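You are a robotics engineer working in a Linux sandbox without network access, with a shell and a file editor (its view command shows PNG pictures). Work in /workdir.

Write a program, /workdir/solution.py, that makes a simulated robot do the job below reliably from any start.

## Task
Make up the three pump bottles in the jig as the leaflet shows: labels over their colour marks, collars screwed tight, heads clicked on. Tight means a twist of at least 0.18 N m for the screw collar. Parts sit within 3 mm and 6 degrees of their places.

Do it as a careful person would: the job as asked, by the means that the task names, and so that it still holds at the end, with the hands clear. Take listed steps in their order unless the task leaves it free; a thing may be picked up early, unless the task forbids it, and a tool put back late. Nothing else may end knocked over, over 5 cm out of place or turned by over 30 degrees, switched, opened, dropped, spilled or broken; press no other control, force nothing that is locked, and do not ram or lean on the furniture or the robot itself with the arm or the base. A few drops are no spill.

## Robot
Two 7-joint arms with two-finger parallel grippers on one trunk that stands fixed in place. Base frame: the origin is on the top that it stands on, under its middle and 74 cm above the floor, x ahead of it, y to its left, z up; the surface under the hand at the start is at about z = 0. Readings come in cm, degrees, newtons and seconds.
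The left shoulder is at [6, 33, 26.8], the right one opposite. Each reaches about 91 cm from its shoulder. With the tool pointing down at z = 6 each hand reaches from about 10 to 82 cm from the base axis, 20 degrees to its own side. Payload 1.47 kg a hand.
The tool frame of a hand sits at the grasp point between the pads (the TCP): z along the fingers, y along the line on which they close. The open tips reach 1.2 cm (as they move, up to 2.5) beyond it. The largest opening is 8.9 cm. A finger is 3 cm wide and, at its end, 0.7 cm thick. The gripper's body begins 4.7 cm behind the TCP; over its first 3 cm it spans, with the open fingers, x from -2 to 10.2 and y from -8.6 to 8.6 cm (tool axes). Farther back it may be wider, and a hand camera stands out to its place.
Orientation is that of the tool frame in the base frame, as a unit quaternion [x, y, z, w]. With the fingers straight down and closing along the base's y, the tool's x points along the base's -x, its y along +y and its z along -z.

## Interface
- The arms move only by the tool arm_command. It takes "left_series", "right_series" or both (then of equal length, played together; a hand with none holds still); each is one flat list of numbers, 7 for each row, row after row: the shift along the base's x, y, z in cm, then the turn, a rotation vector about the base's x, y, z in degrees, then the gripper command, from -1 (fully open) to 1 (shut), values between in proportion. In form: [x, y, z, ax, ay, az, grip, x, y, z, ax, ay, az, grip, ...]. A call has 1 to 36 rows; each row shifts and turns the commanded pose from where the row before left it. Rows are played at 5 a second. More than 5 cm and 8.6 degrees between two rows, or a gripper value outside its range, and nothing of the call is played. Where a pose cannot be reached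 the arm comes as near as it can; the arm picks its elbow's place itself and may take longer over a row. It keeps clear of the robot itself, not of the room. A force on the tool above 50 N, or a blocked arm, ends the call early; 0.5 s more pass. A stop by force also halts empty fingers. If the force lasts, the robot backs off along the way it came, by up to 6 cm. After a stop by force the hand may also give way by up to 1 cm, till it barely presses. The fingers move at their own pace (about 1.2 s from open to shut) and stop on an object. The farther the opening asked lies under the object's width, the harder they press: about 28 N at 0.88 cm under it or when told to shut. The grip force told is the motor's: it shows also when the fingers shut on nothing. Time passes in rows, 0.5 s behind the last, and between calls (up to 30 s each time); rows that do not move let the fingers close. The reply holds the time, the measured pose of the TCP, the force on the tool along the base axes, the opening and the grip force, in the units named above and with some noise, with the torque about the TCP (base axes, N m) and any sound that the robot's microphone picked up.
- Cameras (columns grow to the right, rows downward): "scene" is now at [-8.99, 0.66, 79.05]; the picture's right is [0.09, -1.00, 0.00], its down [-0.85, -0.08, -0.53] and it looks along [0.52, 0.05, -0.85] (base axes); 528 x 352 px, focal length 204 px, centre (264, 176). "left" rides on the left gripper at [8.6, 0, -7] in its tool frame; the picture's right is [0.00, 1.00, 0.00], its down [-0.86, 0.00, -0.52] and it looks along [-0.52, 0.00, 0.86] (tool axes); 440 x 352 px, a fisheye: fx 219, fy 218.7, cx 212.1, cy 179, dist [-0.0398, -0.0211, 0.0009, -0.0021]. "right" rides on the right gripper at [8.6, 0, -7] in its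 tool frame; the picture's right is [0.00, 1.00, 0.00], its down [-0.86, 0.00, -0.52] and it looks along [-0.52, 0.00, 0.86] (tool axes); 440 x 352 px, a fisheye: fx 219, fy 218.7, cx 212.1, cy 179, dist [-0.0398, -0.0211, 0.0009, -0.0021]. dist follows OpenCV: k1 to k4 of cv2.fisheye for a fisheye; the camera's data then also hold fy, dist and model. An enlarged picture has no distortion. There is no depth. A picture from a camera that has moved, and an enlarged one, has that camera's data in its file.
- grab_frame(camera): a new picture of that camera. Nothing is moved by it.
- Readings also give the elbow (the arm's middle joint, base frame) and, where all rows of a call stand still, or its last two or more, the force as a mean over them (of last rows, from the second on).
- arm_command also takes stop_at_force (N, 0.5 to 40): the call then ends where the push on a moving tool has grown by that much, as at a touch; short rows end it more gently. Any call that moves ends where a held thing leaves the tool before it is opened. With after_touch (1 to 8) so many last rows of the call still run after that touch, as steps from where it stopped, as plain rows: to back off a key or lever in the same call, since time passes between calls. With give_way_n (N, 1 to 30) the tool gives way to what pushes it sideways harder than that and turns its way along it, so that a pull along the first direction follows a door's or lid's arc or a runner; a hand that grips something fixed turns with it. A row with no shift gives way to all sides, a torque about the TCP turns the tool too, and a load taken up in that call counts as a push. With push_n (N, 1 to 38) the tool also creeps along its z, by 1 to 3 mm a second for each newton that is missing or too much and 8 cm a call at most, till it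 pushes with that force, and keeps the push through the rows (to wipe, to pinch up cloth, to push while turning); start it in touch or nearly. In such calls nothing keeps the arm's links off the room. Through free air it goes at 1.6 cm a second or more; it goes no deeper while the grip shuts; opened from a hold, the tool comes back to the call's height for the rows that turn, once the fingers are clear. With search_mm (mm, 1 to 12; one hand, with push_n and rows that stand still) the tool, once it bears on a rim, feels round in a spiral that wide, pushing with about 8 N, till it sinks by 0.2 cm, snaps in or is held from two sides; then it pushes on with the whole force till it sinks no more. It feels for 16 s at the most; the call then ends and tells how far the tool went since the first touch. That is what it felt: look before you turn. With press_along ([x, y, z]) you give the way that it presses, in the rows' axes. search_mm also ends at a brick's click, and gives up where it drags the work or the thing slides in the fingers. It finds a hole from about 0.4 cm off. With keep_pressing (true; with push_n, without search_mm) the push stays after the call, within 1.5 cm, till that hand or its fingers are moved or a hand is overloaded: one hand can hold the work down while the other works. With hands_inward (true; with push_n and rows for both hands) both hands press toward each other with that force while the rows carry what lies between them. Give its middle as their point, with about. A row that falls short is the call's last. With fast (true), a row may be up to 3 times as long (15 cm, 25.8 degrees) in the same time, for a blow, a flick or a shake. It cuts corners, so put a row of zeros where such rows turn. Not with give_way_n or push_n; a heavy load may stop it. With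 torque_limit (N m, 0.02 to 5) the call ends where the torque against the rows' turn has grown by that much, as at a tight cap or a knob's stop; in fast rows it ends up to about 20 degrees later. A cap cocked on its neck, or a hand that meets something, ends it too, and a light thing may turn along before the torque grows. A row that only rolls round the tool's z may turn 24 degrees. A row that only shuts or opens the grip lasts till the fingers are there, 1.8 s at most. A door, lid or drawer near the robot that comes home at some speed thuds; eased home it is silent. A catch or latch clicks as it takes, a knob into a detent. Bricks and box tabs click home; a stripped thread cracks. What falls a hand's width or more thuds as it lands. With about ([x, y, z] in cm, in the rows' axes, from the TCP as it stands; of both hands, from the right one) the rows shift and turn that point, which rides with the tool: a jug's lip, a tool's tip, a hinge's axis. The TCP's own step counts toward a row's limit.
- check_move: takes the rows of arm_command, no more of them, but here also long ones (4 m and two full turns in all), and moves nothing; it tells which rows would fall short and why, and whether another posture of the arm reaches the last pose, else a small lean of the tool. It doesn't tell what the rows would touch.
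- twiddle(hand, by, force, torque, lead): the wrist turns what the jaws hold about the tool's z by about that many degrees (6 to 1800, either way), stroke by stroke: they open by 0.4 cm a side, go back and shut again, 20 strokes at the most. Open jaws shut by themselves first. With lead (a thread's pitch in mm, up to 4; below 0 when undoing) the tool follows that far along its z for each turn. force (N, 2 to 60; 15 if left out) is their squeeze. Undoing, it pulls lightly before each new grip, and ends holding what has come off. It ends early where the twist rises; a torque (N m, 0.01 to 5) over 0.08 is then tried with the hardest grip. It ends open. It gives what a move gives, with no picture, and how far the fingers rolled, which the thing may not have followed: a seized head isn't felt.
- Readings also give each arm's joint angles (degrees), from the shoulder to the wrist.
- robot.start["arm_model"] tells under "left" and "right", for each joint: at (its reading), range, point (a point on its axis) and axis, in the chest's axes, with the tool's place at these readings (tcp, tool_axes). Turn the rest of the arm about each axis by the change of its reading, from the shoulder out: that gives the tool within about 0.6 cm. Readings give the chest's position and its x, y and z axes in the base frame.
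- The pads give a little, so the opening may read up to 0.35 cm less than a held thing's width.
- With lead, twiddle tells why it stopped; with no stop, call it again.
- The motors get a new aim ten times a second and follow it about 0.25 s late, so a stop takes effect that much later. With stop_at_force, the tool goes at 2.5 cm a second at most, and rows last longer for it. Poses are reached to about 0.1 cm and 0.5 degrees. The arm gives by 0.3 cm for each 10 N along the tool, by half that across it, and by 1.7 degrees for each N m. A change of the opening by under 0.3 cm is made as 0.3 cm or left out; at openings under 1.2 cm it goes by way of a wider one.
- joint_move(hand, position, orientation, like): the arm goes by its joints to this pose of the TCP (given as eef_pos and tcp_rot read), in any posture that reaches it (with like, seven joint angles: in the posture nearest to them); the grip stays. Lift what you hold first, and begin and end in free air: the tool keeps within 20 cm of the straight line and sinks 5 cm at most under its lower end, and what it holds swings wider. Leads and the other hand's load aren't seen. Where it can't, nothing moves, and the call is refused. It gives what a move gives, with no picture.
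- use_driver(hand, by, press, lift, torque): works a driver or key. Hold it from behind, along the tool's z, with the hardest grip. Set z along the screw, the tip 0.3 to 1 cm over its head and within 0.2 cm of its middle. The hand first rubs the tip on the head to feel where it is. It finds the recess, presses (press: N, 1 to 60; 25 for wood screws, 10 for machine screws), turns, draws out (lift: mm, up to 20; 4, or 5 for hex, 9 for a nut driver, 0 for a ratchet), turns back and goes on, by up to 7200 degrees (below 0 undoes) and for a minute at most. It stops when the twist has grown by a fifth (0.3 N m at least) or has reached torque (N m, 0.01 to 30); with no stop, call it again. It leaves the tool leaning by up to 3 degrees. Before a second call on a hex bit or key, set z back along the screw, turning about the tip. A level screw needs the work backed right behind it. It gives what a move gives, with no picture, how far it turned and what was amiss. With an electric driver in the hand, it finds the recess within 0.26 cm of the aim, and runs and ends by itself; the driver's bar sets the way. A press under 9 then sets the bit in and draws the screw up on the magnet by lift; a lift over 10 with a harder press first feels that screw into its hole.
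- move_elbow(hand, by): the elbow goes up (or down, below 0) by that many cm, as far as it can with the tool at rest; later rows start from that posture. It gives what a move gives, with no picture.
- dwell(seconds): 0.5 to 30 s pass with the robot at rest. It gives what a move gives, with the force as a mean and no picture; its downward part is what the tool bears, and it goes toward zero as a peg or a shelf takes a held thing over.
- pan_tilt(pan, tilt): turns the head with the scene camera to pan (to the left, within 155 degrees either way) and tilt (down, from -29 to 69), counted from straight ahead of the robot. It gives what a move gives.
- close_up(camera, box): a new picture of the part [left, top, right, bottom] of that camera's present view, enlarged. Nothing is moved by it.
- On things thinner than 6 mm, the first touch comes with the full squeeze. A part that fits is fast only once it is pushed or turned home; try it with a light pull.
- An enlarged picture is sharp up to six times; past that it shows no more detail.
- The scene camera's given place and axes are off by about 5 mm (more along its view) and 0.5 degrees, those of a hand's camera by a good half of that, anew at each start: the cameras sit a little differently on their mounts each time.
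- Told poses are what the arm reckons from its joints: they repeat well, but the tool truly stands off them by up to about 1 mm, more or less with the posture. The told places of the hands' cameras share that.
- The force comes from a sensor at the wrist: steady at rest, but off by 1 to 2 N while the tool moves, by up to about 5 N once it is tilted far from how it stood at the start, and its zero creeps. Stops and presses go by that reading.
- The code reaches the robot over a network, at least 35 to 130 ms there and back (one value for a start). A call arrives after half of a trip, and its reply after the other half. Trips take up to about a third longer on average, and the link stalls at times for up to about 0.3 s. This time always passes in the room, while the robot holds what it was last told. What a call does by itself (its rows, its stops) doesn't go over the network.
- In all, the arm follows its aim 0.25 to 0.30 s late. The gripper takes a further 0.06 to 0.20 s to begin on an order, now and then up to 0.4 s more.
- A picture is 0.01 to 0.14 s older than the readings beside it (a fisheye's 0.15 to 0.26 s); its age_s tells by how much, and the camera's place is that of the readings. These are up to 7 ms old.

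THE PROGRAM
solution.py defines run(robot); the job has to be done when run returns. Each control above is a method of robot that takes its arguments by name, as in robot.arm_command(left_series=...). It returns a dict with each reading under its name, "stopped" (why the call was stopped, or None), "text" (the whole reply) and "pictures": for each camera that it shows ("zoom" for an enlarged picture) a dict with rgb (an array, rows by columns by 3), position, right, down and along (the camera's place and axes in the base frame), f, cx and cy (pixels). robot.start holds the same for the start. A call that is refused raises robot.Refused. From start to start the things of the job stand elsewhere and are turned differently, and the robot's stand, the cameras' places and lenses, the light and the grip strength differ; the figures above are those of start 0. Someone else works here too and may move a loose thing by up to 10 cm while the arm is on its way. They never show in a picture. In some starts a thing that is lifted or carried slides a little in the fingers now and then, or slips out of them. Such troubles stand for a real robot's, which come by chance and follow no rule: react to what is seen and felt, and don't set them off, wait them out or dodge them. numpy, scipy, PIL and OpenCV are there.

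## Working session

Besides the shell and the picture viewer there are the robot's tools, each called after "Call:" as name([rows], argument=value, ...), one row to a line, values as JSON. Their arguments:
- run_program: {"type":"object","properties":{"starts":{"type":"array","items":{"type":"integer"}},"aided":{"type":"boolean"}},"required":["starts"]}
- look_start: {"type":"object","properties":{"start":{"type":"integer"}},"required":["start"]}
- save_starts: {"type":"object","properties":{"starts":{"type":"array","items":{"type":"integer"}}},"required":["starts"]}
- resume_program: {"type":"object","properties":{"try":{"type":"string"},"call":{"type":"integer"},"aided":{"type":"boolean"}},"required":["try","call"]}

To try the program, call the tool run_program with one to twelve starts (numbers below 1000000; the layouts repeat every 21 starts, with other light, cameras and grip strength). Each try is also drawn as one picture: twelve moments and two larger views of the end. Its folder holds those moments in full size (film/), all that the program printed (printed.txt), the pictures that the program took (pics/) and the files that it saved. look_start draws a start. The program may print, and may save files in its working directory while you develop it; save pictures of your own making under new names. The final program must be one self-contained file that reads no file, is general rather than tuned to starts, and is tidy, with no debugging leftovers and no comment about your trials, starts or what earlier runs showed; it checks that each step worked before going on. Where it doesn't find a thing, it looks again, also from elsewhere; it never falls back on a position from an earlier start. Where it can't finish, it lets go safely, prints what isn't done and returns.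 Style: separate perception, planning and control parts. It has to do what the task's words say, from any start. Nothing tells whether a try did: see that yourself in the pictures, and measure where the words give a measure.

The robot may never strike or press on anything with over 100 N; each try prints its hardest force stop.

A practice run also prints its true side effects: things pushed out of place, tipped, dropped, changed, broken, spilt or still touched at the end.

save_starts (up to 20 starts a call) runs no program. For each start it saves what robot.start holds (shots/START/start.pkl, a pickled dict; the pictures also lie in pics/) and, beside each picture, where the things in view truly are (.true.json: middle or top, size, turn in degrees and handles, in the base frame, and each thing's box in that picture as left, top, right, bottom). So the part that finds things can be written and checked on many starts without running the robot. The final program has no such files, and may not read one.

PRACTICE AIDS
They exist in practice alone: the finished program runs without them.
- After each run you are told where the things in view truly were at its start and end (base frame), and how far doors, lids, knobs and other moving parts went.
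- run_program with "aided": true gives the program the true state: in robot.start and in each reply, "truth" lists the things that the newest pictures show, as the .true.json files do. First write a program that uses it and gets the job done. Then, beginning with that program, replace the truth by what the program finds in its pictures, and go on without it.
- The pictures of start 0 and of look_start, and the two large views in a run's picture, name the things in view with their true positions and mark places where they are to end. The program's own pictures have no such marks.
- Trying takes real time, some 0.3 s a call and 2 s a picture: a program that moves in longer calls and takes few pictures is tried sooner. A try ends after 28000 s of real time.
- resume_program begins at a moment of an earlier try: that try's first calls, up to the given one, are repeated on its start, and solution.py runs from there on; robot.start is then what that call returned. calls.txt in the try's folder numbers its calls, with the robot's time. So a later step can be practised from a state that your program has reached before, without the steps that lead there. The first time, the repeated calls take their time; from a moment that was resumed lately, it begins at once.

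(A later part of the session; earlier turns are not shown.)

```bash
cd /workdir && cat src/m_control.py src/q_skills.py
```

```text
# ---------------------------------------------------------------------------------------------
# Control: the arms and their grippers.
# ---------------------------------------------------------------------------------------------

class Setback(Exception):
    """A step has not worked and can be tried anew; things may have moved `near` some place."""

    def __init__(self, reason, near=None):
        super().__init__(reason)
        self.near = near


class Stuck(Exception):
    """The job cannot go on."""


class Link:
    """The connection to the robot, with its latest readings."""

    def __init__(self, robot):
        self.robot = robot
        self.readings = dict(robot.start)
        self.settled = True

    def call(self, control, **arguments):
        try:
            reply = getattr(self.robot, control)(**arguments)
        except self.robot.Refused as refusal:
            raise Setback(f"{control} was refused: {refusal}") from None
        self.readings.update(reply)
        if control not in ("grab_frame", "close_up"):
            self.settled = control == "dwell"
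        return reply

    def settle(self):
        if not self.settled:
            self.call("dwell", seconds=0.5)


class Arm:
    def __init__(self, link, name):
        self.link, self.name = link, name
        self.kin = Kinematics(link.readings["arm_model"][name], np.array(link.readings["chest position"]))
        self.opening = min(self.width, WIDEST)
        self.held, self.hold = None, None

    def _reading(self, what):
        return np.array(self.link.readings[f"{self.name}_{what}"], float)

    @property
    def tool(self):
        return pose(Rotation.from_quat(self._reading("tcp_rot")).as_matrix(), self._reading("eef_pos"))

    @property
    def joints(self):
        return np.radians(self._reading("joint angles"))

    @property
    def width(self):
        return float(self._reading("grip_width"))

    @property
    def force(self):
        return self._reading("force")

    @property
    def holding(self):
        """Whether the part that was taken is still between the fingers."""
        return self.held is not None and self.width > self.hold.width - 0.55

    @property
    def held_pose(self):
        return self.tool @ inverse(self.hold.tool)

    def load(self):
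        """Spheres round the hand and the part in it, in the tool frame."""
        spheres = hand_spheres(self.width)
        if self.held is None:
            return spheres
        return np.vstack([spheres, carried(inverse(self.hold.tool), self.held.kind.spheres)])

    def play(self, rows, **options):
        grip = float(np.clip(1 - 2 * self.opening / WIDEST, -1, 1))
        series = [float(v) for row in rows for v in (*row, grip)]
        return self.link.call("arm_command", **{f"{self.name}_series": series}, **options)

    def set_opening(self, width):
        self.opening = width
        self.play([np.zeros(6)])

    def _line(self, goal, step, **options):
        """Moves the tool straight toward a pose, `step` cm a row; returns why it was stopped, or None."""
        start = self.tool
        distance, degrees = gap(start, goal)
        count = max(1, math.ceil(max(distance / step, degrees / 6)))
        row = np.append(goal[:3, 3] - start[:3, 3], np.degrees(rot_log(goal[:3, :3] @ start[:3, :3].T))) / count
        for first in range(0, count, 36):
            stopped = self.play([row] * min(36, count - first), **options)["stopped"]
            if stopped:
                return stopped
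        return None

    def move(self, goal, step=1.5):
        stopped = self._line(goal, step)
        if stopped:
            raise Setback(f"the {self.name} hand was {stopped}")

    def touch(self, goal, force, step=0.4):
        """Moves toward a pose till the push has grown by `force`; tells whether it has."""
        stopped = self._line(goal, step, stop_at_force=force)
        self.link.settle()
        if self.held and not self.holding:
            raise Setback(f"the {self.held.name} has left the fingers")
        return bool(stopped)

    def place(self, goal, point=(0, 0, 0)):
        """Brings the tool to a pose through free air, and takes out the error left at a point that rides with it."""
        self.move(goal)
        self.link.settle()
        for _ in range(2):
            miss = apply(goal, point) - apply(self.tool, point)
            if 0.06 < np.linalg.norm(miss) < 1:
                self.play([(*miss, 0, 0, 0)])
                self.link.settle()
        distance, degrees = gap(self.tool, goal)
        if distance > 0.4 or degrees > 2:
            raise Setback(f"the {self.name} hand stays {distance:.1f} cm and {degrees:.0f} degrees off its aim")

    def twiddle(self, degrees, torque, lead):
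        """Turns what is between the fingers, stroke by stroke; tells whether the twist reached the torque."""
        reply = self.link.call("twiddle", hand=self.name, by=degrees, force=20, torque=torque, lead=lead)
        self.opening = self.width
        return "torque" in (reply["stopped"] or "")

    def travel(self, route):
        for q in route:
            T = self.kin.tool(q[None])[0]
            reply = self.link.call("joint_move", hand=self.name, position=T[:3, 3].tolist(),
                                   orientation=Rotation.from_matrix(T[:3, :3]).as_quat().tolist(),
                                   like=np.degrees(q).tolist())
            if reply["stopped"] or gap(self.tool, T)[0] > 1.5:
                raise Setback(f"the {self.name} arm was stopped on its way: {reply['stopped']}")


class Mover:
    """Takes one arm to a station while the other keeps out of its way."""

    def __init__(self, planner):
        self.planner = planner
        self.resting = set()

    def go(self, station):
        arm, other = station.arm, self.planner.other(station.arm)
        busy = arm.kin.spheres(station.trace[::2], Planner.HAND_BULK).reshape(-1, 4)
        standing = other.kin.spheres(other.joints[None], Planner.HAND_BULK)[:, np.count_nonzero(other.kin.link_of < 2):]
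        if other not in self.resting or sphere_gaps(standing, busy)[0] < 5:
            self.park(other, busy)
        self.resting.discard(arm)
        self._travel(station)

    def park(self, arm, busy=None):
        station = self.planner.rest(arm, busy)
        if station is None:
            raise Setback(f"the {arm.name} arm has no place to wait")
        self._travel(station)
        self.resting.add(arm)

    def _travel(self, station):
        route = self.planner.route(station.arm, station.trace[0])
        if route is None:
            raise Setback(f"the {station.arm.name} arm finds no free way")
        station.arm.travel(route)


# ---------------------------------------------------------------------------------------------
# Skills: the single steps of the job.
# ---------------------------------------------------------------------------------------------

def spiral(step, rings):
    """Level offsets round a point, the nearest first."""
    return [np.zeros(3)] + [ring * step * level(60 * k / ring) for ring in range(1, rings + 1) for k in range(6 * ring)]


class Skills:
    SQUEEZE = 0.95
    TIGHT, LEAD = 0.3, 3.0
    HARDEST_PRESS = 42.0

    def __init__(self, eyes, handling):
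        self.eyes, self.handling = eyes, handling
        self.mover, self.world = eyes.mover, eyes.world

    def pick(self, part, station, hold):
        """Grasps a part and lifts it above the other parts."""
        arm, (high, ready, *_) = station.arm, station.poses
        self.mover.go(station)
        arm.set_opening(hold.opening)
        try:
            self._approach(arm, ready, part)
            self.eyes.confirm(arm, part)
            _, ready, grasp, lifted = self.handling.pick_course(part, hold)
            arm.place(ready)
            self._approach(arm, grasp, part)
            self._grip(arm, hold.width, part)
        except Setback:
            arm.set_opening(hold.opening)
            arm.move(ready)
            arm.move(high)
            raise
        self.world.parts.remove(part)
        arm.held, arm.hold = part, hold
        arm.move(lifted)

    @staticmethod
    def _approach(arm, goal, part):
        if arm.touch(goal, 5, step=0.5):
            raise Setback(f"the hand met something on its way to the {part.name}", part.middle)

    def _grip(self, arm, width, part):
        arm.set_opening(width - self.SQUEEZE)
        print("grip", part.name, width, arm.width)  # DEV
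        if abs(arm.width - width) > 0.35:
            raise Setback(f"the fingers have not got the {part.name} as they should", part.middle)

    def put(self, arm, goals):
        """Takes the held part to one of the goals and lets it go there."""
        part = arm.held
        self.eyes.measure_hold(arm)
        found = self.handling.put_station(arm, part, arm.hold, goals)
        if not found:
            raise Setback(f"the {part.name} cannot be put down as it is held")
        station, goal = found
        self.mover.go(station)
        self.eyes.measure_hold(arm)
        if goal.pocket is not None:
            goal = goal.moved(self.eyes.aim(arm, goal.pocket))
        above, release, clear, away = self.handling.put_course(part, arm.hold, goal)
        if gap(release, station.poses[1])[1] > 8:
            raise Setback(f"the {part.name} has turned in the fingers")
        try:
            if goal.pocket is None:
                self._set_down(arm, above, release, goal)
            else:
                self._fit_on(arm, above, release, goal)
        except Setback:
            arm.move(shifted(arm.tool, (above[2, 3] - arm.tool[2, 3]) * UP))
            raise
        offset = arm.tool[:3, 3] - release[:3, 3]
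        arm.set_opening(arm.hold.width + RELEASE)
        arm.held = None
        self.world.parts.append(Part(part.kind, goal.rest, part.colour, goal.pocket is not None, goal.pocket))
        arm.move(shifted(clear, offset), step=0.8)
        arm.move(shifted(away, offset))

    @staticmethod
    def _set_down(arm, above, release, goal):
        arm.move(above)
        arm.move(shifted(release, 2 * UP))
        arm.touch(shifted(release, -0.5 * UP * (goal.fall == 0)), 4, step=0.25)
        print("set down", arm.tool[2, 3] - release[2, 3])  # DEV
        if arm.tool[2, 3] - release[2, 3] > 1.0:
            raise Setback(f"something is under the {arm.held.name}")

    @staticmethod
    def _fit_on(arm, above, release, goal):
        """Lowers the held part onto its seat; where it meets a rim, tries again a little to the side."""
        kind = arm.held.kind
        arm.move(above)
        height = max(kind.entry - goal.fall, 0) + 0.6
        foot = apply(inverse(arm.hold.tool), kind.bottom * UP)
        for offset in spiral(0.15, 2):
            arm.place(shifted(release, offset + height * UP), foot)
            bottom = shifted(release, offset - 0.3 * UP * (goal.fall == 0))
            for force in (3, 8):
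                arm.touch(bottom, force, step=0.3)
                height = arm.tool[2, 3] - release[2, 3]
                print("fit", arm.held.name, offset[:2], force, round(height, 2), arm.force)  # DEV
                if height < kind.caught:
                    return
            height += 0.5
            arm.move(shifted(arm.tool, 0.5 * UP))
        raise Setback(f"the {arm.held.name} does not go into its place")

    @contextlib.contextmanager
    def _over(self, part, depth, opening, yaws=range(0, 360, 15), rolls=()):
        """Brings a hand straight over a mounted part, and lifts it away afterwards.

        Yields the arm and the tool pose in which the finger tips are `depth` below the part's top.
        """
        height = part.T[2, 3] + part.kind.top - depth + finger_reach(opening)
        station = self.handling.overhead_station(part, height, yaws, rolls, opening)
        if not station:
            raise Setback(f"no hand can get over the {part.name}")
        arm, work = station.arm, station.poses[1].copy()
        self.mover.go(station)
        arm.set_opening(opening)
        self.eyes.confirm(arm, part)
        work[:2, 3] = part.T[:2, 3]
        try:
            arm.place(shifted(work, (depth + 1) * UP))
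            yield arm, work
        finally:
            if abs(arm.opening - opening) > 0.3:
                arm.set_opening(opening)
            arm.move(shifted(arm.tool, 7 * UP))

    def screw(self, collar):
        """Turns a collar down till the twist tells that it is tight."""
        with self._over(collar, 1.35, COLLAR.width + 1.5, rolls=(125, 0, -125, 0)) as (arm, work):
            self._approach(arm, work, collar)
            self._grip(arm, COLLAR.width, collar)
            arm.touch(shifted(work, -1.0 * UP), 4, step=0.2)
            print("collar touch", arm.tool[2, 3] - work[2, 3])  # DEV
            if not any(arm.twiddle(720, self.TIGHT, self.LEAD) for _ in range(3)):
                raise Setback("the collar does not get tight")

    def press(self, head):
        """Pushes a head home with the tips of the shut fingers, till it clicks."""
        with self._over(head, 0, 0) as (arm, work):
            if not arm.touch(shifted(work, -1.0 * UP), 3, step=0.2):
                raise Setback("the head is not on its stem", head.middle)
            print("head touch", arm.tool[2, 3] - work[2, 3])  # DEV
            unloaded, clicked, steps = arm.force[2], False, 0
            while not clicked and arm.force[2] - unloaded < self.HARDEST_PRESS and steps < 25:
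                drift = np.clip(work[:2, 3] - arm.tool[:2, 3], -0.05, 0.05)
                reply = arm.play([(*drift, -0.18, 0, 0, 0), np.zeros(6), np.zeros(6)])
                clicked, steps = bool(reply.get("heard")), steps + 1
                print("  press", arm.tool[:3, 3] - work[:3, 3], arm.force, reply.get("heard"))  # DEV
            arm.play([(0, 0, 0.36, 0, 0, 0)] * (steps // 2 + 2))

    def turn_spout(self, head):
        """Turns a head that is home till its spout points to the front."""
        spout = bearing(head.T[:3, 0])
        front = bearing(self.world.seat(HEAD, head.pocket)[:3, 0])
        with self._over(head, 1.15, HEAD.width + 1.4, (spout, spout + 180), [wrap(front - spout)]) as (arm, work):
            self._approach(arm, work, head)
            self._grip(arm, HEAD.width, head)
            R = turn(UP, wrap(front - spout) + wrap(spout - bearing(head.T[:3, 0])))
            for share in (0.5, 1):
                arm.move(between(work, pose(R @ work[:3, :3], work[:3, 3]), share))
            arm.link.settle()
            head.T = pose(R @ head.T[:3, :3], head.T[:3, 3])
```

```bash
cd /workdir && cat src/r_job.py src/p_eyes.py
```

```text
# ---------------------------------------------------------------------------------------------
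# The job: the leaflet's steps in their order.
# ---------------------------------------------------------------------------------------------

class Job:
    MOST_STEPS, MOST_REPEATS, MOST_SETBACKS = 160, 6, 40
    SEATED, UPRIGHT, FACING = 0.25, 6.0, 3.0

    def __init__(self, robot):
        self.link = Link(robot)
        self.arms = [Arm(self.link, name) for name in ("left", "right")]
        cameras = Cameras(self.link, self.arms)
        self.world = cameras.find_world()
        planner = Planner(self.world, self.arms)
        self.mover, self.handling = Mover(planner), Handling(planner)
        self.eyes = Eyes(cameras, self.mover)
        self.skills = Skills(self.eyes, self.handling)
        self.setbacks = collections.Counter()
        self.errands = []

    def do(self):
        for arm in self.arms:
            self.attempt(self.eyes.calibrate, arm)
        self.attempt(self.eyes.read_marks)
        if not any(self.attempt(self.advance) for _ in range(self.MOST_STEPS)):
            raise Stuck("the work does not come to an end")

    def attempt(self, step, *arguments):
        """Repeats a step till it goes through, unless there are too many setbacks."""
        while True:
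            try:
                return step(*arguments)
            except Setback as setback:
                self.take_stock(setback)
                self.setbacks[str(setback)] += 1
                if self.setbacks[str(setback)] > self.MOST_REPEATS or sum(self.setbacks.values()) > self.MOST_SETBACKS:
                    raise Stuck(str(setback)) from None

    def take_stock(self, setback):
        """Notes what a setback has made uncertain."""
        print(f"Setback: {setback}.")
        self.link.call("dwell", seconds=1.0)
        if setback.near is not None:
            self.world.unsettle(setback.near)
        for arm in self.arms:
            if arm.held and not arm.holding:
                self.world.unsettle(apply(arm.held_pose, arm.held.kind.middle))
                arm.held = None

    def advance(self):
        """Takes the next step of the job; tells whether none was left."""
        holder = next((arm for arm in self.arms if arm.held), None)
        if holder:
            self.skills.put(holder, self.errands.pop() if self.errands else self.refuges(holder))
        elif not self.world.surveyed:
            self.eyes.survey()
        else:
            return not any(self.work_on(kind) for kind in STACK)
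        return False

    def refuges(self, arm):
        return self.handling.refuges(arm.held, arm.held_pose[:3, :3])

    def work_on(self, kind):
        """Takes the next step with the parts of one kind; tells whether there was one."""
        world = self.world
        mounted = [part for part in world.parts if part.kind is kind and part.pocket is not None]
        perched = next((part for part in mounted if kind.perch and not part.fast), None)
        unchecked = [part for part in mounted if not part.checked and not world.covered(part)]
        if perched:
            self.fasten(perched)
        elif world.loose(kind):
            self.fetch(world.loose(kind))
        elif world.vacant(kind):
            world.surveyed = False
            raise Setback(f"one {kind.name} is not to be found")
        elif unchecked:
            self.check(unchecked)
        else:
            return False
        return True

    def fetch(self, parts):
        """Picks up one of the parts; first those that block a pocket or lie awkwardly."""
        for part in sorted(parts, key=lambda p: (not (p.kind is BOTTLE and p.propped), p.tilt < 35, -p.middle[1])):
            if not self.eyes.locate(part):
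                raise Setback(f"the {part.name} is no longer where it was", part.middle)
            plan = self.handling.plan(part, [k for k in self.world.vacant(part.kind) if self.world.suits(part, k)])
            if plan:
                station, hold, goals = plan
                print("plan", part.name, part.T[:3, 3], round(part.tilt), station.arm.name, "cost %.1f w %.1f pitch %.0f" % (station.cost, hold.width, angle(hold.tool[:3, 2], -UP)), "mount" if goals[0].pocket is not None else "stage")  # DEV
                self.errands = [goals] * 2
                return self.skills.pick(part, station, hold)
        raise Setback(f"no {parts[0].kind.name} can be grasped")

    def fasten(self, part):
        """Screws a collar tight or presses a head home; where that fails, looks how the part sits."""
        try:
            (self.skills.screw if part.kind is COLLAR else self.skills.press)(part)
        except Setback:
            self.check([part])
            raise
        part.T[2, 3] = self.world.seat(part.kind, part.pocket)[2, 3]
        part.fast, part.checked = True, False

    def check(self, parts):
        """Looks whether mounted parts sit as they should, and has those that do not done again."""
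        self.eyes.inspect(parts)
        for part in parts:
            kind, seat = part.kind, self.world.seat(part.kind, part.pocket)
            rise, askew = part.T[2, 3] - seat[2, 3], abs(wrap(bearing(part.T[:3, 0]) - bearing(seat[:3, 0])))
            if rise > self.SEATED or part.tilt > self.UPRIGHT or kind is BOTTLE and askew > 45:
                print(f"The {part.name} does not sit right.")
                part.fast = False
                if not kind.perch or rise > kind.perch + kind.caught + self.SEATED or part.tilt > 2 * self.UPRIGHT:
                    part.pocket = None
            elif kind is HEAD and part.fast and askew > self.FACING:
                self.skills.turn_spout(part)
            else:
                part.checked = True

    def withdraw(self):
        """Lays down what is still held and takes the hands away."""
        for arm in sorted(self.arms * 3, key=lambda arm: not arm.held):
            try:
                if arm.holding:
                    self.skills.put(arm, self.refuges(arm))
                if arm not in self.mover.resting:
                    self.mover.park(arm)
            except Setback as setback:
                self.take_stock(setback)

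    def undone(self):
        """The names of the parts that are not known to be mounted as they should."""
        names = []
        for pocket, side in enumerate(("left", "middle", "right")):
            for kind in STACK:
                part = self.world.mounted(kind, pocket)
                if not part or kind.perch and not part.fast or not (part.checked or self.world.covered(part)):
                    names.append(f"the {side} {kind.name}")
        return names


def run(robot):
    try:
        job = Job(robot)
    except (Setback, Stuck) as reason:
        print(f"Nothing is done: {reason}.")
        return
    try:
        job.do()
    except Stuck as reason:
        print(f"Giving up: {reason}.")
    job.withdraw()
    print(f"Not done: {', '.join(job.undone())}." if job.undone() else "All three bottles are made up.")


# ---------------------------------------------------------------------------------------------
# Looking: moves the cameras and keeps the world up to date.
# ---------------------------------------------------------------------------------------------

class Cameras:
    """Takes pictures."""

    def __init__(self, link, arms):
        self.link, self.arms = link, {arm.name: arm for arm in arms}
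        self.cameras = {name: Camera(name) for name in ("scene", *self.arms)}
        self.pictures = dict(link.readings["pictures"])

    def _view(self, name, picture):
        spheres = [arm.kin.spheres(arm.joints[None], hand_spheres(arm.width))[0] for arm in self.arms.values()]
        if name in self.arms:
            told = self.arms[name].tool @ CAMERA_MOUNT
        else:
            told = pose(axes(picture["along"], picture["right"]), picture["position"])
        return View(self.cameras[name], picture, told, np.vstack(spheres))

    def whole(self, name):
        self.link.settle()
        self.pictures[name] = self.link.call("grab_frame", camera=name)["pictures"][name]
        return self._view(name, self.pictures[name])

    def close(self, name, point, radius):
        """An enlarged picture of a ball of that radius round a point."""
        self.link.settle()
        frame = self._view(name, self.pictures[name])
        local = frame.local(point)
        half = np.clip(frame.focal[0] * radius / np.linalg.norm(local), frame.size[0] / 12, frame.size[1] / 2 - 1)
        middle = np.clip(frame.pixels(local), half, frame.size - half)
        reply = self.link.call("close_up", camera=name, box=[*map(float, middle - half), *map(float, middle + half)])
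        return self._view(name, reply["pictures"]["zoom"])

    def find_world(self):
        """A first rough world from the head's camera, which looks about if it has to."""
        for aim in (None, (0, 55), (25, 55), (-25, 55), (0, 40)):
            if aim:
                self.link.call("pan_tilt", pan=aim[0], tilt=aim[1])
            view = self.whole("scene")
            bench, score = find_bench(view)
            if score > 0.4:
                return World(bench, find_leaflet(view, bench))
        raise Stuck("the board with the jig is not to be seen")


def toward(azimuth):
    """Rates the sides from which a camera may look by their nearness to one side."""
    return lambda side: abs(wrap(side - azimuth)) / 30


def apart(azimuths):
    """Rates the sides from which a camera may look by how much they differ from some others."""
    return lambda side: sum(max(0, 110 - abs(wrap(side - azimuth))) / 25 for azimuth in azimuths)


class Eyes:
    """Finds and measures things with the hands' cameras."""

    GLIMPSED, FOUND, SURE = 0.22, 0.33, 0.5
    # Places on the bench to look at, each with the side to look from.
    SWEEPS = (((3, 32, 0), (-8, 34, -90), (0, 30, 180), (-8, 0, 0), (3, 0, 180), (3, -32, 0), (-8, -34, 90), (0, -30, 180)),
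              ((20, 34, 90), (0, 50, 0), (-25, 45, 0), (-24, 16, 60), (-24, -16, -60), (-22, -48, 45), (20, -32, -90),
               (10, -10, -90), (10, 10, 90)))

    def __init__(self, cameras, mover):
        self.cameras, self.mover = cameras, mover
        self.planner, self.world, self.arms = mover.planner, mover.planner.world, mover.planner.arms
        self.views = []

    def _go(self, target, distance, azimuth_cost, slants=(27, 42), beyond=None, arm=None):
        """Takes a hand's camera to a view of a point, if possible the nearer hand's; returns its arm."""
        arms = sorted(self.arms, key=lambda a: math.dist(a.kin.shoulder, target) - 10 * (a not in self.mover.resting))
        for chosen in [arm] * 2 if arm else arms * 2:
            station = self.planner.viewpoint([chosen], target, distance, azimuth_cost, slants, beyond)
            try:
                if station:
                    self.mover.go(station)
                    return chosen
            except Setback as setback:
                print(f"Trying another viewpoint: {setback}.")
        raise Setback("no camera can be brought to look")

    def calibrate(self, arm):
        """Finds the jig and the errors of a hand's camera together, from views all round the jig."""
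        world, camera, views = self.world, self.cameras.cameras[arm.name], []
        target = apply(world.bench, JigTop.middle)
        for side in (180, 90, 0, -90, 135, 45, -45, -135):
            self._go(target, 32, toward(bearing(arm.kin.shoulder - target) + side), (22, 35), arm=arm)
            views.append(self.cameras.close(arm.name, target, 15))
            self.views.append(self.cameras.whole(arm.name))
            if len(views) >= 4:
                fit = Fit(JigTop, centre_jig(views[-4], world.bench), views, None, (2, 2, 0.05, 0.05, 0.05, 3),
                          (1, 0.6, 0.3, 0.2, 0.15), cameras=[camera])
                if fit.score > self.SURE:
                    world.bench, world.doubt = fit.T, 0.0
                    return balance(camera, views, world.bench)
                camera.correction = np.eye(4)
        raise Setback(f"the {arm.name} camera does not make out the jig")

    def read_marks(self):
        world, views = self.world, []
        target = apply(world.bench, (JIG_SPAN[0][0] - 1, 0, JIG_TOP - 1))
        for azimuth in (150, 210, 180, 120, 240):
            arm = self._go(target, 26, toward(azimuth), (45, 55))
            views.append(self.cameras.close(arm.name, target, 13))
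            world.marks = read_marks(world, views)
            if world.marks:
                return
        raise Setback("the colour marks cannot be read")

    def survey(self):
        """Looks for the parts whose places are not known, till all are found or all places are searched."""
        world, views, ruled_out = self.world, self.views, []
        sweeps = [[(apply(world.bench, (x, y, 2)), side) for x, y, side in sweep] for sweep in self.SWEEPS]
        if world.last_seen is not None:
            sweeps.insert(0, [(world.grounded(world.last_seen) + 2 * UP, side) for side in (180, 60, -60)])
        self.views = []
        for sweep in itertools.takewhile(lambda _: world.missing(), sweeps):
            for target, side in sweep:
                views.append(self.cameras.whole(self._go(target, 40, toward(side), (15, 27)).name))
            for part in world.missing():
                self._find(part, views, ruled_out)
        world.surveyed, world.last_seen = True, None

    def _find(self, wanted, views, ruled_out):
        """Adds a missing part to the world if the views, and where they leave doubt a closer look, show it."""
        for score, part in candidates(self.world, wanted, views, ruled_out):
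            print("candidate", part.name, round(score, 2), part.middle, part.pocket)  # DEV
            if score < self.GLIMPSED:
                return
            if score > self.SURE and part.pocket is None or self.locate(part):
                self.world.parts.append(part)
                return
            ruled_out.append(part)

    def _close_view(self, arm, part):
        return self.cameras.close(arm.name, part.middle, part.shape.size + 1.5)

    def locate(self, part):
        """Measures a part from near by, and a standing bottle's label too; tells whether it is there."""
        world, views, side, found = self.world, [], None, False
        while len(views) < (5 if found else 3):
            cost = apart([bearing(view.eye - part.middle) for view in views]) if side is None else toward(side)
            arm = self._go(part.middle, 18 + 1.3 * part.shape.size, cost, (27, 42) if side is None else (42, 55), part)
            views.append(self._close_view(arm, part))
            if len(views) > 1:
                fit = measure(world, part, views[-3:])
                print("locate", part.name, fit and (round(fit.score, 2), np.array(list(fit.scores.values())), apply(fit.T, part.kind.middle), round(angle(fit.T[:3, 2], UP))))  # DEV
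                found = bool(fit) and fit.score > self.FOUND and min(fit.scores.values()) > self.GLIMPSED
            if found:
                part.T = fit.T
                if part.kind is not BOTTLE or part.tilt > 20 or turn_to_label(world, part, views):
                    break
                side = bearing(part.T[:3, 0])
        return found

    def confirm(self, arm, part):
        """Takes a last look at a part from the hand that is about to touch it."""
        spread = (0.3, 0.3, 0.05, 0.2, 0.2, 3)
        fit = refit(self.world, part, [self._close_view(arm, part)], spread)
        distance, degrees = gap(fit.T, part.T)
        print("confirm", part.name, round(fit.score, 2), fit.T[:3, 3] - part.T[:3, 3], round(degrees, 1), fit.T[:3, 3])  # DEV
        if fit.score < self.GLIMPSED or distance > 0.5:
            raise Setback(f"the {part.name} is not where it was", part.middle)
        part.T = fit.T

    def measure_hold(self, arm):
        """Finds how the part now sits in the hand."""
        part, T = arm.held, arm.held_pose
        view = self.cameras.close(arm.name, apply(T, part.kind.middle), part.kind.size + 1.5)
        if not arm.holding:
            raise Setback(f"the {part.name} has left the fingers")
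        fit = fit_in_hand(part, T, view, arm.tool, arm.hold.width)
        D = inverse(arm.tool) @ fit.T @ arm.hold.tool; m = apply(inverse(arm.hold.tool), part.kind.middle); print("in hand", part.name, round(fit.score, 2), apply(D, m) - m, np.degrees(rot_log(D[:3, :3])))  # DEV
        if fit.score > 2:
            arm.hold = arm.hold.moved(inverse(fit.T) @ arm.tool)

    def aim(self, arm, pocket):
        """The shift from where a held part's seat was thought to be to where its hand's camera sees it."""
        world, kind = self.world, arm.held.kind
        before, support = world.seat(kind, pocket)[:3, 3], world.under(kind, pocket)
        things, spread = [Thing(kind.name, kind.pieces, arm.held_pose)], (0.3, 0.3, 0.02, 0.1, 0.1, 3)
        if support:
            fit = refit(world, support, [self._close_view(arm, support)], spread, hidden_by=things)
            print("aim", support.name, round(fit.score, 2), fit.T[:3, 3] - support.T[:3, 3], fit.T[:3, 3])  # DEV
            if fit.score < self.GLIMPSED:
                support.checked = False
                raise Setback(f"the {support.name} is not to be seen in its place")
            support.T = fit.T
            return world.seat(kind, pocket)[:3, 3] - before
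        view = self.cameras.close(arm.name, before + kind.entry * UP, 9)
        fit = Fit(JigTop, world.bench, [view], None, spread, FINE, [view.cover(things + world.parts)])
        shift = apply(fit.T @ inverse(world.bench), before) - before
        print("aim jig", round(fit.score, 2), shift)  # DEV
        return shift * (1, 1, 0) * (fit.score > self.FOUND)

    def inspect(self, parts):
        """Measures mounted parts from two sides."""
        world, views = self.world, {part: [] for part in parts}
        target = np.mean([part.middle for part in parts], axis=0)
        for azimuth in (135, 225):
            arm = self._go(target - 3 * world.bench[:3, 0], 24, toward(azimuth), (45, 55))
            for part in parts:
                views[part].append(self._close_view(arm, part))
        for part in parts:
            fit = measure(world, part, views[part])
            print("inspect", part.name, part.pocket, round(fit.score, 2), fit.T[:3, 3] - world.seat(part.kind, part.pocket)[:3, 3], round(angle(fit.T[:3, 2], UP), 1), round(wrap(bearing(fit.T[:3, 0]) - 180), 1))  # DEV
            if fit.score > self.FOUND:
                part.T = fit.T
                if part.kind is BOTTLE:
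                    turn_to_label(world, part, views[part])
            elif not self.locate(part):
                world.parts.remove(part)
                raise Setback(f"the {part.name} is not in its place", part.middle)
```

```bash
cd /workdir && cat src/l_plan.py
```

```text
class Space:
    """Distances from spheres to a set of things, up to FAR."""

    FAR = 5.0

    def __init__(self, things, doubt=0.0):
        self.solids, self.doubt = [], doubt
        for thing in things:
            for piece in thing.pieces:
                R = thing.T[:3, :3]
                self.solids.append((apply(thing.T, piece.centre), R, np.abs(R) @ piece.half, piece))

    def clearance(self, spheres):
        """The least gap of each set of spheres along the last but one axis; negative on overlap."""
        flat = spheres.reshape(-1, 4)
        x, y, z, radius = np.ascontiguousarray(flat.T)
        radius = radius + self.doubt
        reach = radius + self.FAR
        gaps = np.full(len(flat), self.FAR)
        for centre, R, extent, piece in self.solids:
            near = np.flatnonzero(np.abs(z - centre[2]) < extent[2] + reach)
            near = near[np.abs(y[near] - centre[1]) < extent[1] + reach[near]]
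            near = near[np.abs(x[near] - centre[0]) < extent[0] + reach[near]]
            if len(near):
                q = np.abs((flat[near, :3] - centre) @ R) - piece.half
                across = self._box(q[:, 0] + piece.corner, q[:, 1] + piece.corner) - piece.corner
                gaps[near] = np.minimum(gaps[near], self._box(across, q[:, 2]) - radius[near])
        return gaps.reshape(spheres.shape[:-1]).min(axis=-1)

    @staticmethod
    def _box(a, b):
        return np.hypot(np.maximum(a, 0), np.maximum(b, 0)) + np.minimum(np.maximum(a, b), 0)


def sphere_gaps(sets, others):
    """The least gap between each set of spheres and one other set."""
    flat = sets.reshape(-1, 4)
    gaps = (cdist(flat[:, :3], others[:, :3]) - others[:, 3]).min(axis=1) - flat[:, 3]
    return gaps.reshape(sets.shape[:-1]).min(axis=-1)


def lowest(spheres):
    return (spheres[..., 2] - spheres[..., 3]).min(axis=-1)


def straight(poses, steps):
    """The given poses with evenly spaced ones in between."""
    return np.array([poses[0]] + [between(A, B, (k + 1) / steps) for A, B in zip(poses, poses[1:]) for k in range(steps)])


class Station:
    """A posture from which an arm's tool can follow some poses in straight lines."""

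    def __init__(self, arm, poses, trace, cost):
        self.arm, self.poses, self.trace, self.cost = arm, poses, trace, cost
        self.choice = None


class Planner:
    """Finds postures and routes for one arm at a time."""

    HAND_BULK = np.array([(0, 0, -15, 4.5), (0, 0, -9, 5.5), (9, 0, -8.3, 2.2), (0, 4.5, -4, 4.0), (0, -4.5, -4, 4.0)])

    def __init__(self, world, arms):
        self.world, self.arms = world, arms
        self.random = np.random.default_rng(0)
        self.unreached = {arm: np.full((1, 7), np.inf) for arm in arms}

    def other(self, arm):
        return next(a for a in self.arms if a is not arm)

    def space(self, without=()):
        return Space([t for t in self.world.obstacles() if t not in without and t.name not in without],
                     self.world.doubt)

    def link_clearance(self, arm, Q, space):
        """The least gap between the arm's links and the room, its own body or the other arm's foot."""
        kin, other = arm.kin, self.other(arm).kin
        spheres = kin.spheres(Q, self.HAND_BULK)
        link = np.append(kin.link_of, np.full(len(self.HAND_BULK), 7))
        gaps = space.clearance(spheres[:, (link > 1) & (link < 7)])
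        gaps = np.minimum(gaps, sphere_gaps(spheres[:, link > 1], other.links[other.link_of < 2]) - 2)
        for outer, inner in ((link >= 5, link <= 2), (link == 7, (link == 3) | (link == 4))):
            a, b = spheres[:, outer, None], spheres[:, None, inner]
            own = np.linalg.norm(a[..., :3] - b[..., :3], axis=-1) - a[..., 3] - b[..., 3]
            gaps = np.minimum(gaps, own.min(axis=(1, 2)) + 0.5)
        return gaps

    def seeds(self, arm, goals):
        kin = arm.kin
        wrists = goals[:, :3, 3] - 22 * goals[:, :3, 2] - kin.shoulder
        heading = np.degrees(np.arctan2(wrists[:, 1], wrists[:, 0])) * kin.axes[0, 2]
        shapes = np.array([(-swivel, -15, swivel, 110, roll, 75, 0) for swivel in (0, -35, 35) for roll in (0, -90, 90)]
                          + [(-swivel, 25, -swivel, 70, 0, 80, 0) for swivel in (-40, 40)]
                          + [(0, -15, 0, 110, 0, -20, 0)], float)
        seeds = np.repeat(shapes[None], len(goals), axis=0)
        seeds[..., 0] += heading[:, None]
        return np.concatenate([np.radians(seeds), np.broadcast_to(arm.joints, (len(goals), 1, 7))], axis=1)

    def stations(self, arm, courses, space):
        """For each list of tool poses the best station, or None. The hand itself is not checked."""
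        steps = 3 + int(max([gap(A, B)[1] for A, B in zip(courses[0], courses[0][1:])], default=0) / 20)
        paths = np.array([straight(poses, steps) for poses in courses])
        seeds = self.seeds(arm, paths[:, 0])
        owner, Q = np.repeat(np.arange(len(paths)), seeds.shape[1]), seeds.reshape(-1, 7)
        found = [None] * len(paths)
        for _ in range(2):
            cramped = {}
            for k, trace, cost, room in sorted(self._traces(arm, paths, owner, Q, space), key=lambda t: t[2]):
                if room > 1.2 and (found[k] is None or cost < found[k].cost):
                    found[k] = Station(arm, courses[k], trace, cost)
                cramped.setdefault(k, trace[0] if room < 3 else None)
            cramped = {k: q for k, q in cramped.items() if q is not None}
            if not cramped:
                break
            Q, swings = np.array(list(cramped.values())), np.array([-1.3, -0.85, -0.4, 0.4, 0.85, 1.3])
            Q = (Q[:, None] + swings[:, None] * arm.kin.swivel(Q)[:, None]).reshape(-1, 7)
            owner = np.repeat(list(cramped), len(swings))
        return found

    def _traces(self, arm, paths, owner, seeds, space):
        """For each seed that leads along its path: the path's number, the joint angles, a cost and the least gap."""
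        kin = arm.kin
        Q, good = kin.solve(paths[owner, 0], seeds)
        good &= (kin.slack(Q) > 6) & (cdist(Q, self.unreached[arm], "chebyshev").min(axis=1) > 0.3)
        if not good.any():
            return []
        owner = owner[good]
        traces, good = kin.follow(Q[good], paths[owner])
        slack = kin.slack(traces).min(axis=1)
        good &= slack > 6
        if not good.any():
            return []
        owner, traces, slack = owner[good], traces[good], slack[good]
        gaps = self.link_clearance(arm, traces.reshape(-1, 7), space).reshape(len(traces), -1).min(axis=1)
        J = np.degrees(traces)
        costs = (np.maximum(0, 30 - slack) / 20 + np.maximum(0, 4 - gaps) / 2
                 + np.maximum(0, 45 - J[..., 3].min(axis=1)) / 25
                 + np.maximum(0, 25 - np.abs(J[..., 5]).min(axis=1)) / 20
                 + 0.3 * (J[:, 0, 2] / 70) ** 2 + 0.3 * (J[:, 0, 4] / 100) ** 2
                 + np.ptp(J[..., :6], axis=1).max(axis=1) / 100
                 + np.abs(J[:, 0] - np.degrees(arm.joints)).sum(axis=1) / 800)
        return zip(owner, traces, costs, gaps)

    def best_station(self, arms, courses, costs, space, batch=24):
        """The cheapest station of any of the arms for any of the courses (its `choice`), or None."""
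        order, best = np.argsort(costs, kind="stable"), None
        for first in range(0, len(order), batch):
            chosen = order[first:first + batch]
            if best and costs[chosen[0]] + 0.4 > best.cost:
                break
            for arm in arms:
                for k, station in zip(chosen, self.stations(arm, [courses[k] for k in chosen], space)):
                    if station:
                        station.cost, station.choice = station.cost + costs[k], k
                        best = station if not best or station.cost < best.cost else best
        return best

    def viewpoint(self, arms, target, distance, azimuth_cost=None, slants=(27, 42), beyond=None):
        """A station from which a hand's camera has a clear view of a point.

        azimuth_cost rates the direction in which the camera stands off from the point.
        """
        sight = np.array([-LENS[0], 0.0, math.sqrt(distance ** 2 - LENS[0] ** 2)])
        poses, costs = [], []
        for azimuth, slant, roll in itertools.product(range(0, 360, 20), slants, (0, -40, 40, -90, 90, 180)):
            out = level(azimuth) * math.sin(math.radians(slant)) + UP * math.cos(math.radians(slant))
            R = turn(out, roll) @ axes(-out, UP) @ axes(sight, (0, 0, -1)).T
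            poses.append(pose(R, target + distance * out - R @ LENS))
            costs.append(angle(R[:, 2], -UP) / 50 + (azimuth_cost(azimuth) if azimuth_cost else 0))
        poses, costs = np.array(poses), np.array(costs)
        space = self.space()
        lenses = poses[:, :3, :3] @ LENS + poses[:, :3, 3]
        rays = target + unit(lenses - target)[:, None] * np.linspace(1.5, distance, 16)[:, None]
        rays = np.concatenate([rays, np.full((*rays.shape[:2], 1), -self.world.doubt)], axis=2)
        hidden = self.space([beyond, "unseen"]).clearance(rays)
        hands = carried(poses, hand_spheres(WIDEST))
        costs += 3.0 * (hidden < 0.1) + np.maximum(0, 1 - hidden) + np.maximum(0, PART_CEILING - lowest(hands)) / 4
        free = space.clearance(hands) > 2.0
        return self.best_station(arms, poses[free, None], costs[free], space)

    def rest(self, arm, busy=None):
        """A station near the arm's own shoulder, away from the spheres `busy` of the other arm."""
        kin, space = arm.kin, self.space()
        courses, costs = [], []
        for heading, radius, height in itertools.product((20, 0, 45, 80, 120, -25), (26, 34), (6, 18, 30)):
            out = level(heading * kin.side)
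            courses.append([pose(axes(-UP + out * height / 30, out), kin.shoulder + radius * out + height * UP)])
            costs.append(abs(heading - 20) / 100 + radius / 30 + height / 40)
        options = [(station.cost + cost, k, station)
                   for k, (station, cost) in enumerate(zip(self.stations(arm, courses, space), costs)) if station]
        for margin in (9, 5):
            for _, _, station in sorted(options):
                spheres = kin.spheres(station.trace[:1], arm.load())
                moving = spheres[:, np.append(kin.link_of, np.full(len(arm.load()), 7)) > 1]
                if space.clearance(moving)[0] > 3 and (busy is None or sphere_gaps(moving, busy)[0] > margin):
                    return station
        return None

    def route(self, arm, goal):
        """Joint angles to pass through on a free way to `goal`, if possible above all loose parts; or None."""
        route = self._route(arm, goal, PART_CEILING) or self._route(arm, goal, 0.0)
        if route is None:
            self.unreached[arm] = np.vstack([self.unreached[arm], goal])
        return route

    def _route(self, arm, goal, floor):
        kin, other, start = arm.kin, self.other(arm), arm.joints
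        space, load = self.space(), arm.load()
        standing = other.kin.spheres(other.joints[None], other.load())[0]

        def clearance(Q):
            hand = carried(kin.tool(Q), load)
            body = kin.spheres(Q, self.HAND_BULK)[:, np.count_nonzero(kin.link_of < 2):]
            gaps = [space.clearance(hand), self.link_clearance(arm, Q, space), sphere_gaps(body, standing) - 2]
            return np.column_stack([np.min(gaps, axis=0), lowest(hand) - floor + 2.5])

        ends = np.array([start, goal])
        end_gaps, end_tools = clearance(ends) - 0.15, kin.tool(ends)

        def free(Q):
            away = cdist(kin.tool(Q)[:, :3, 3], end_tools[:, :3, 3])
            return (clearance(Q) > np.minimum(2.5, (end_gaps + 0.2 * away[..., None]).min(axis=1))).all(axis=1)

        def passable(a, b):
            count = int(np.degrees(np.abs(b - a) @ (1.2, 1.2, 1, 1, 0.6, 0.6, 0.3)) / 4) + 3
            return free(np.linspace(a, b, count)).all()

        raised = np.array([shifted(T, lift * UP) for lift in (6, 14) for T in end_tools])
        lifted, good = kin.solve(raised, np.vstack([ends, ends]))
        nodes, known = np.vstack([ends, lifted[good]]), {}
        for spread in (0.0, 0.2, 0.4, 0.6, 0.9):
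            if spread:
                share = self.random.uniform(-0.1, 1.1, (60, 1))
                extra = start + share * (goal - start) + self.random.normal(0, spread, (60, 7))
                extra = extra[kin.slack(extra) > 8]
                nodes = np.vstack([nodes, extra[free(extra)][:25]]) if len(extra) else nodes
            way = self._search(nodes, known, passable)
            if way:
                return [q for a, b in zip(way, way[1:]) for q in self._split(kin, nodes[a], nodes[b])]
        return None

    @staticmethod
    def _search(nodes, known, passable, budget=120):
        """The shortest way from node 0 to node 1, checking links only as they are needed."""
        lengths = cdist(*[nodes * (1.2, 1.2, 1, 1, 0.6, 0.6, 0.4)] * 2) + 0.3
        for _ in range(budget):
            for (a, b), good in known.items():
                if not good:
                    lengths[a, b] = lengths[b, a] = 0
            before = dijkstra(lengths, indices=1, return_predecessors=True)[1]
            way = [0]
            while way[-1] > 1 or len(way) == 1:
                way.append(before[way[-1]])
            if way[-1] < 0:
                return None
            for link in zip(way, way[1:]):
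                if link not in known:
                    known[link] = passable(*nodes[list(link)])
                if not known[link]:
                    break
            else:
                return way
        return None

    def _split(self, kin, a, b):
        """Cuts a joint-space line into stretches whose tool paths are straight enough for joint_move."""
        tips = kin.tool(np.linspace(a, b, 9))[:, :3, 3]
        bend = np.linalg.norm(tips - np.linspace(tips[0], tips[-1], 9), axis=1).max()
        if bend < 12 and tips[:, 2].min() > min(tips[0, 2], tips[-1, 2]) - 2.5:
            return [b]
        return self._split(kin, a, (a + b) / 2) + self._split(kin, (a + b) / 2, b)
```

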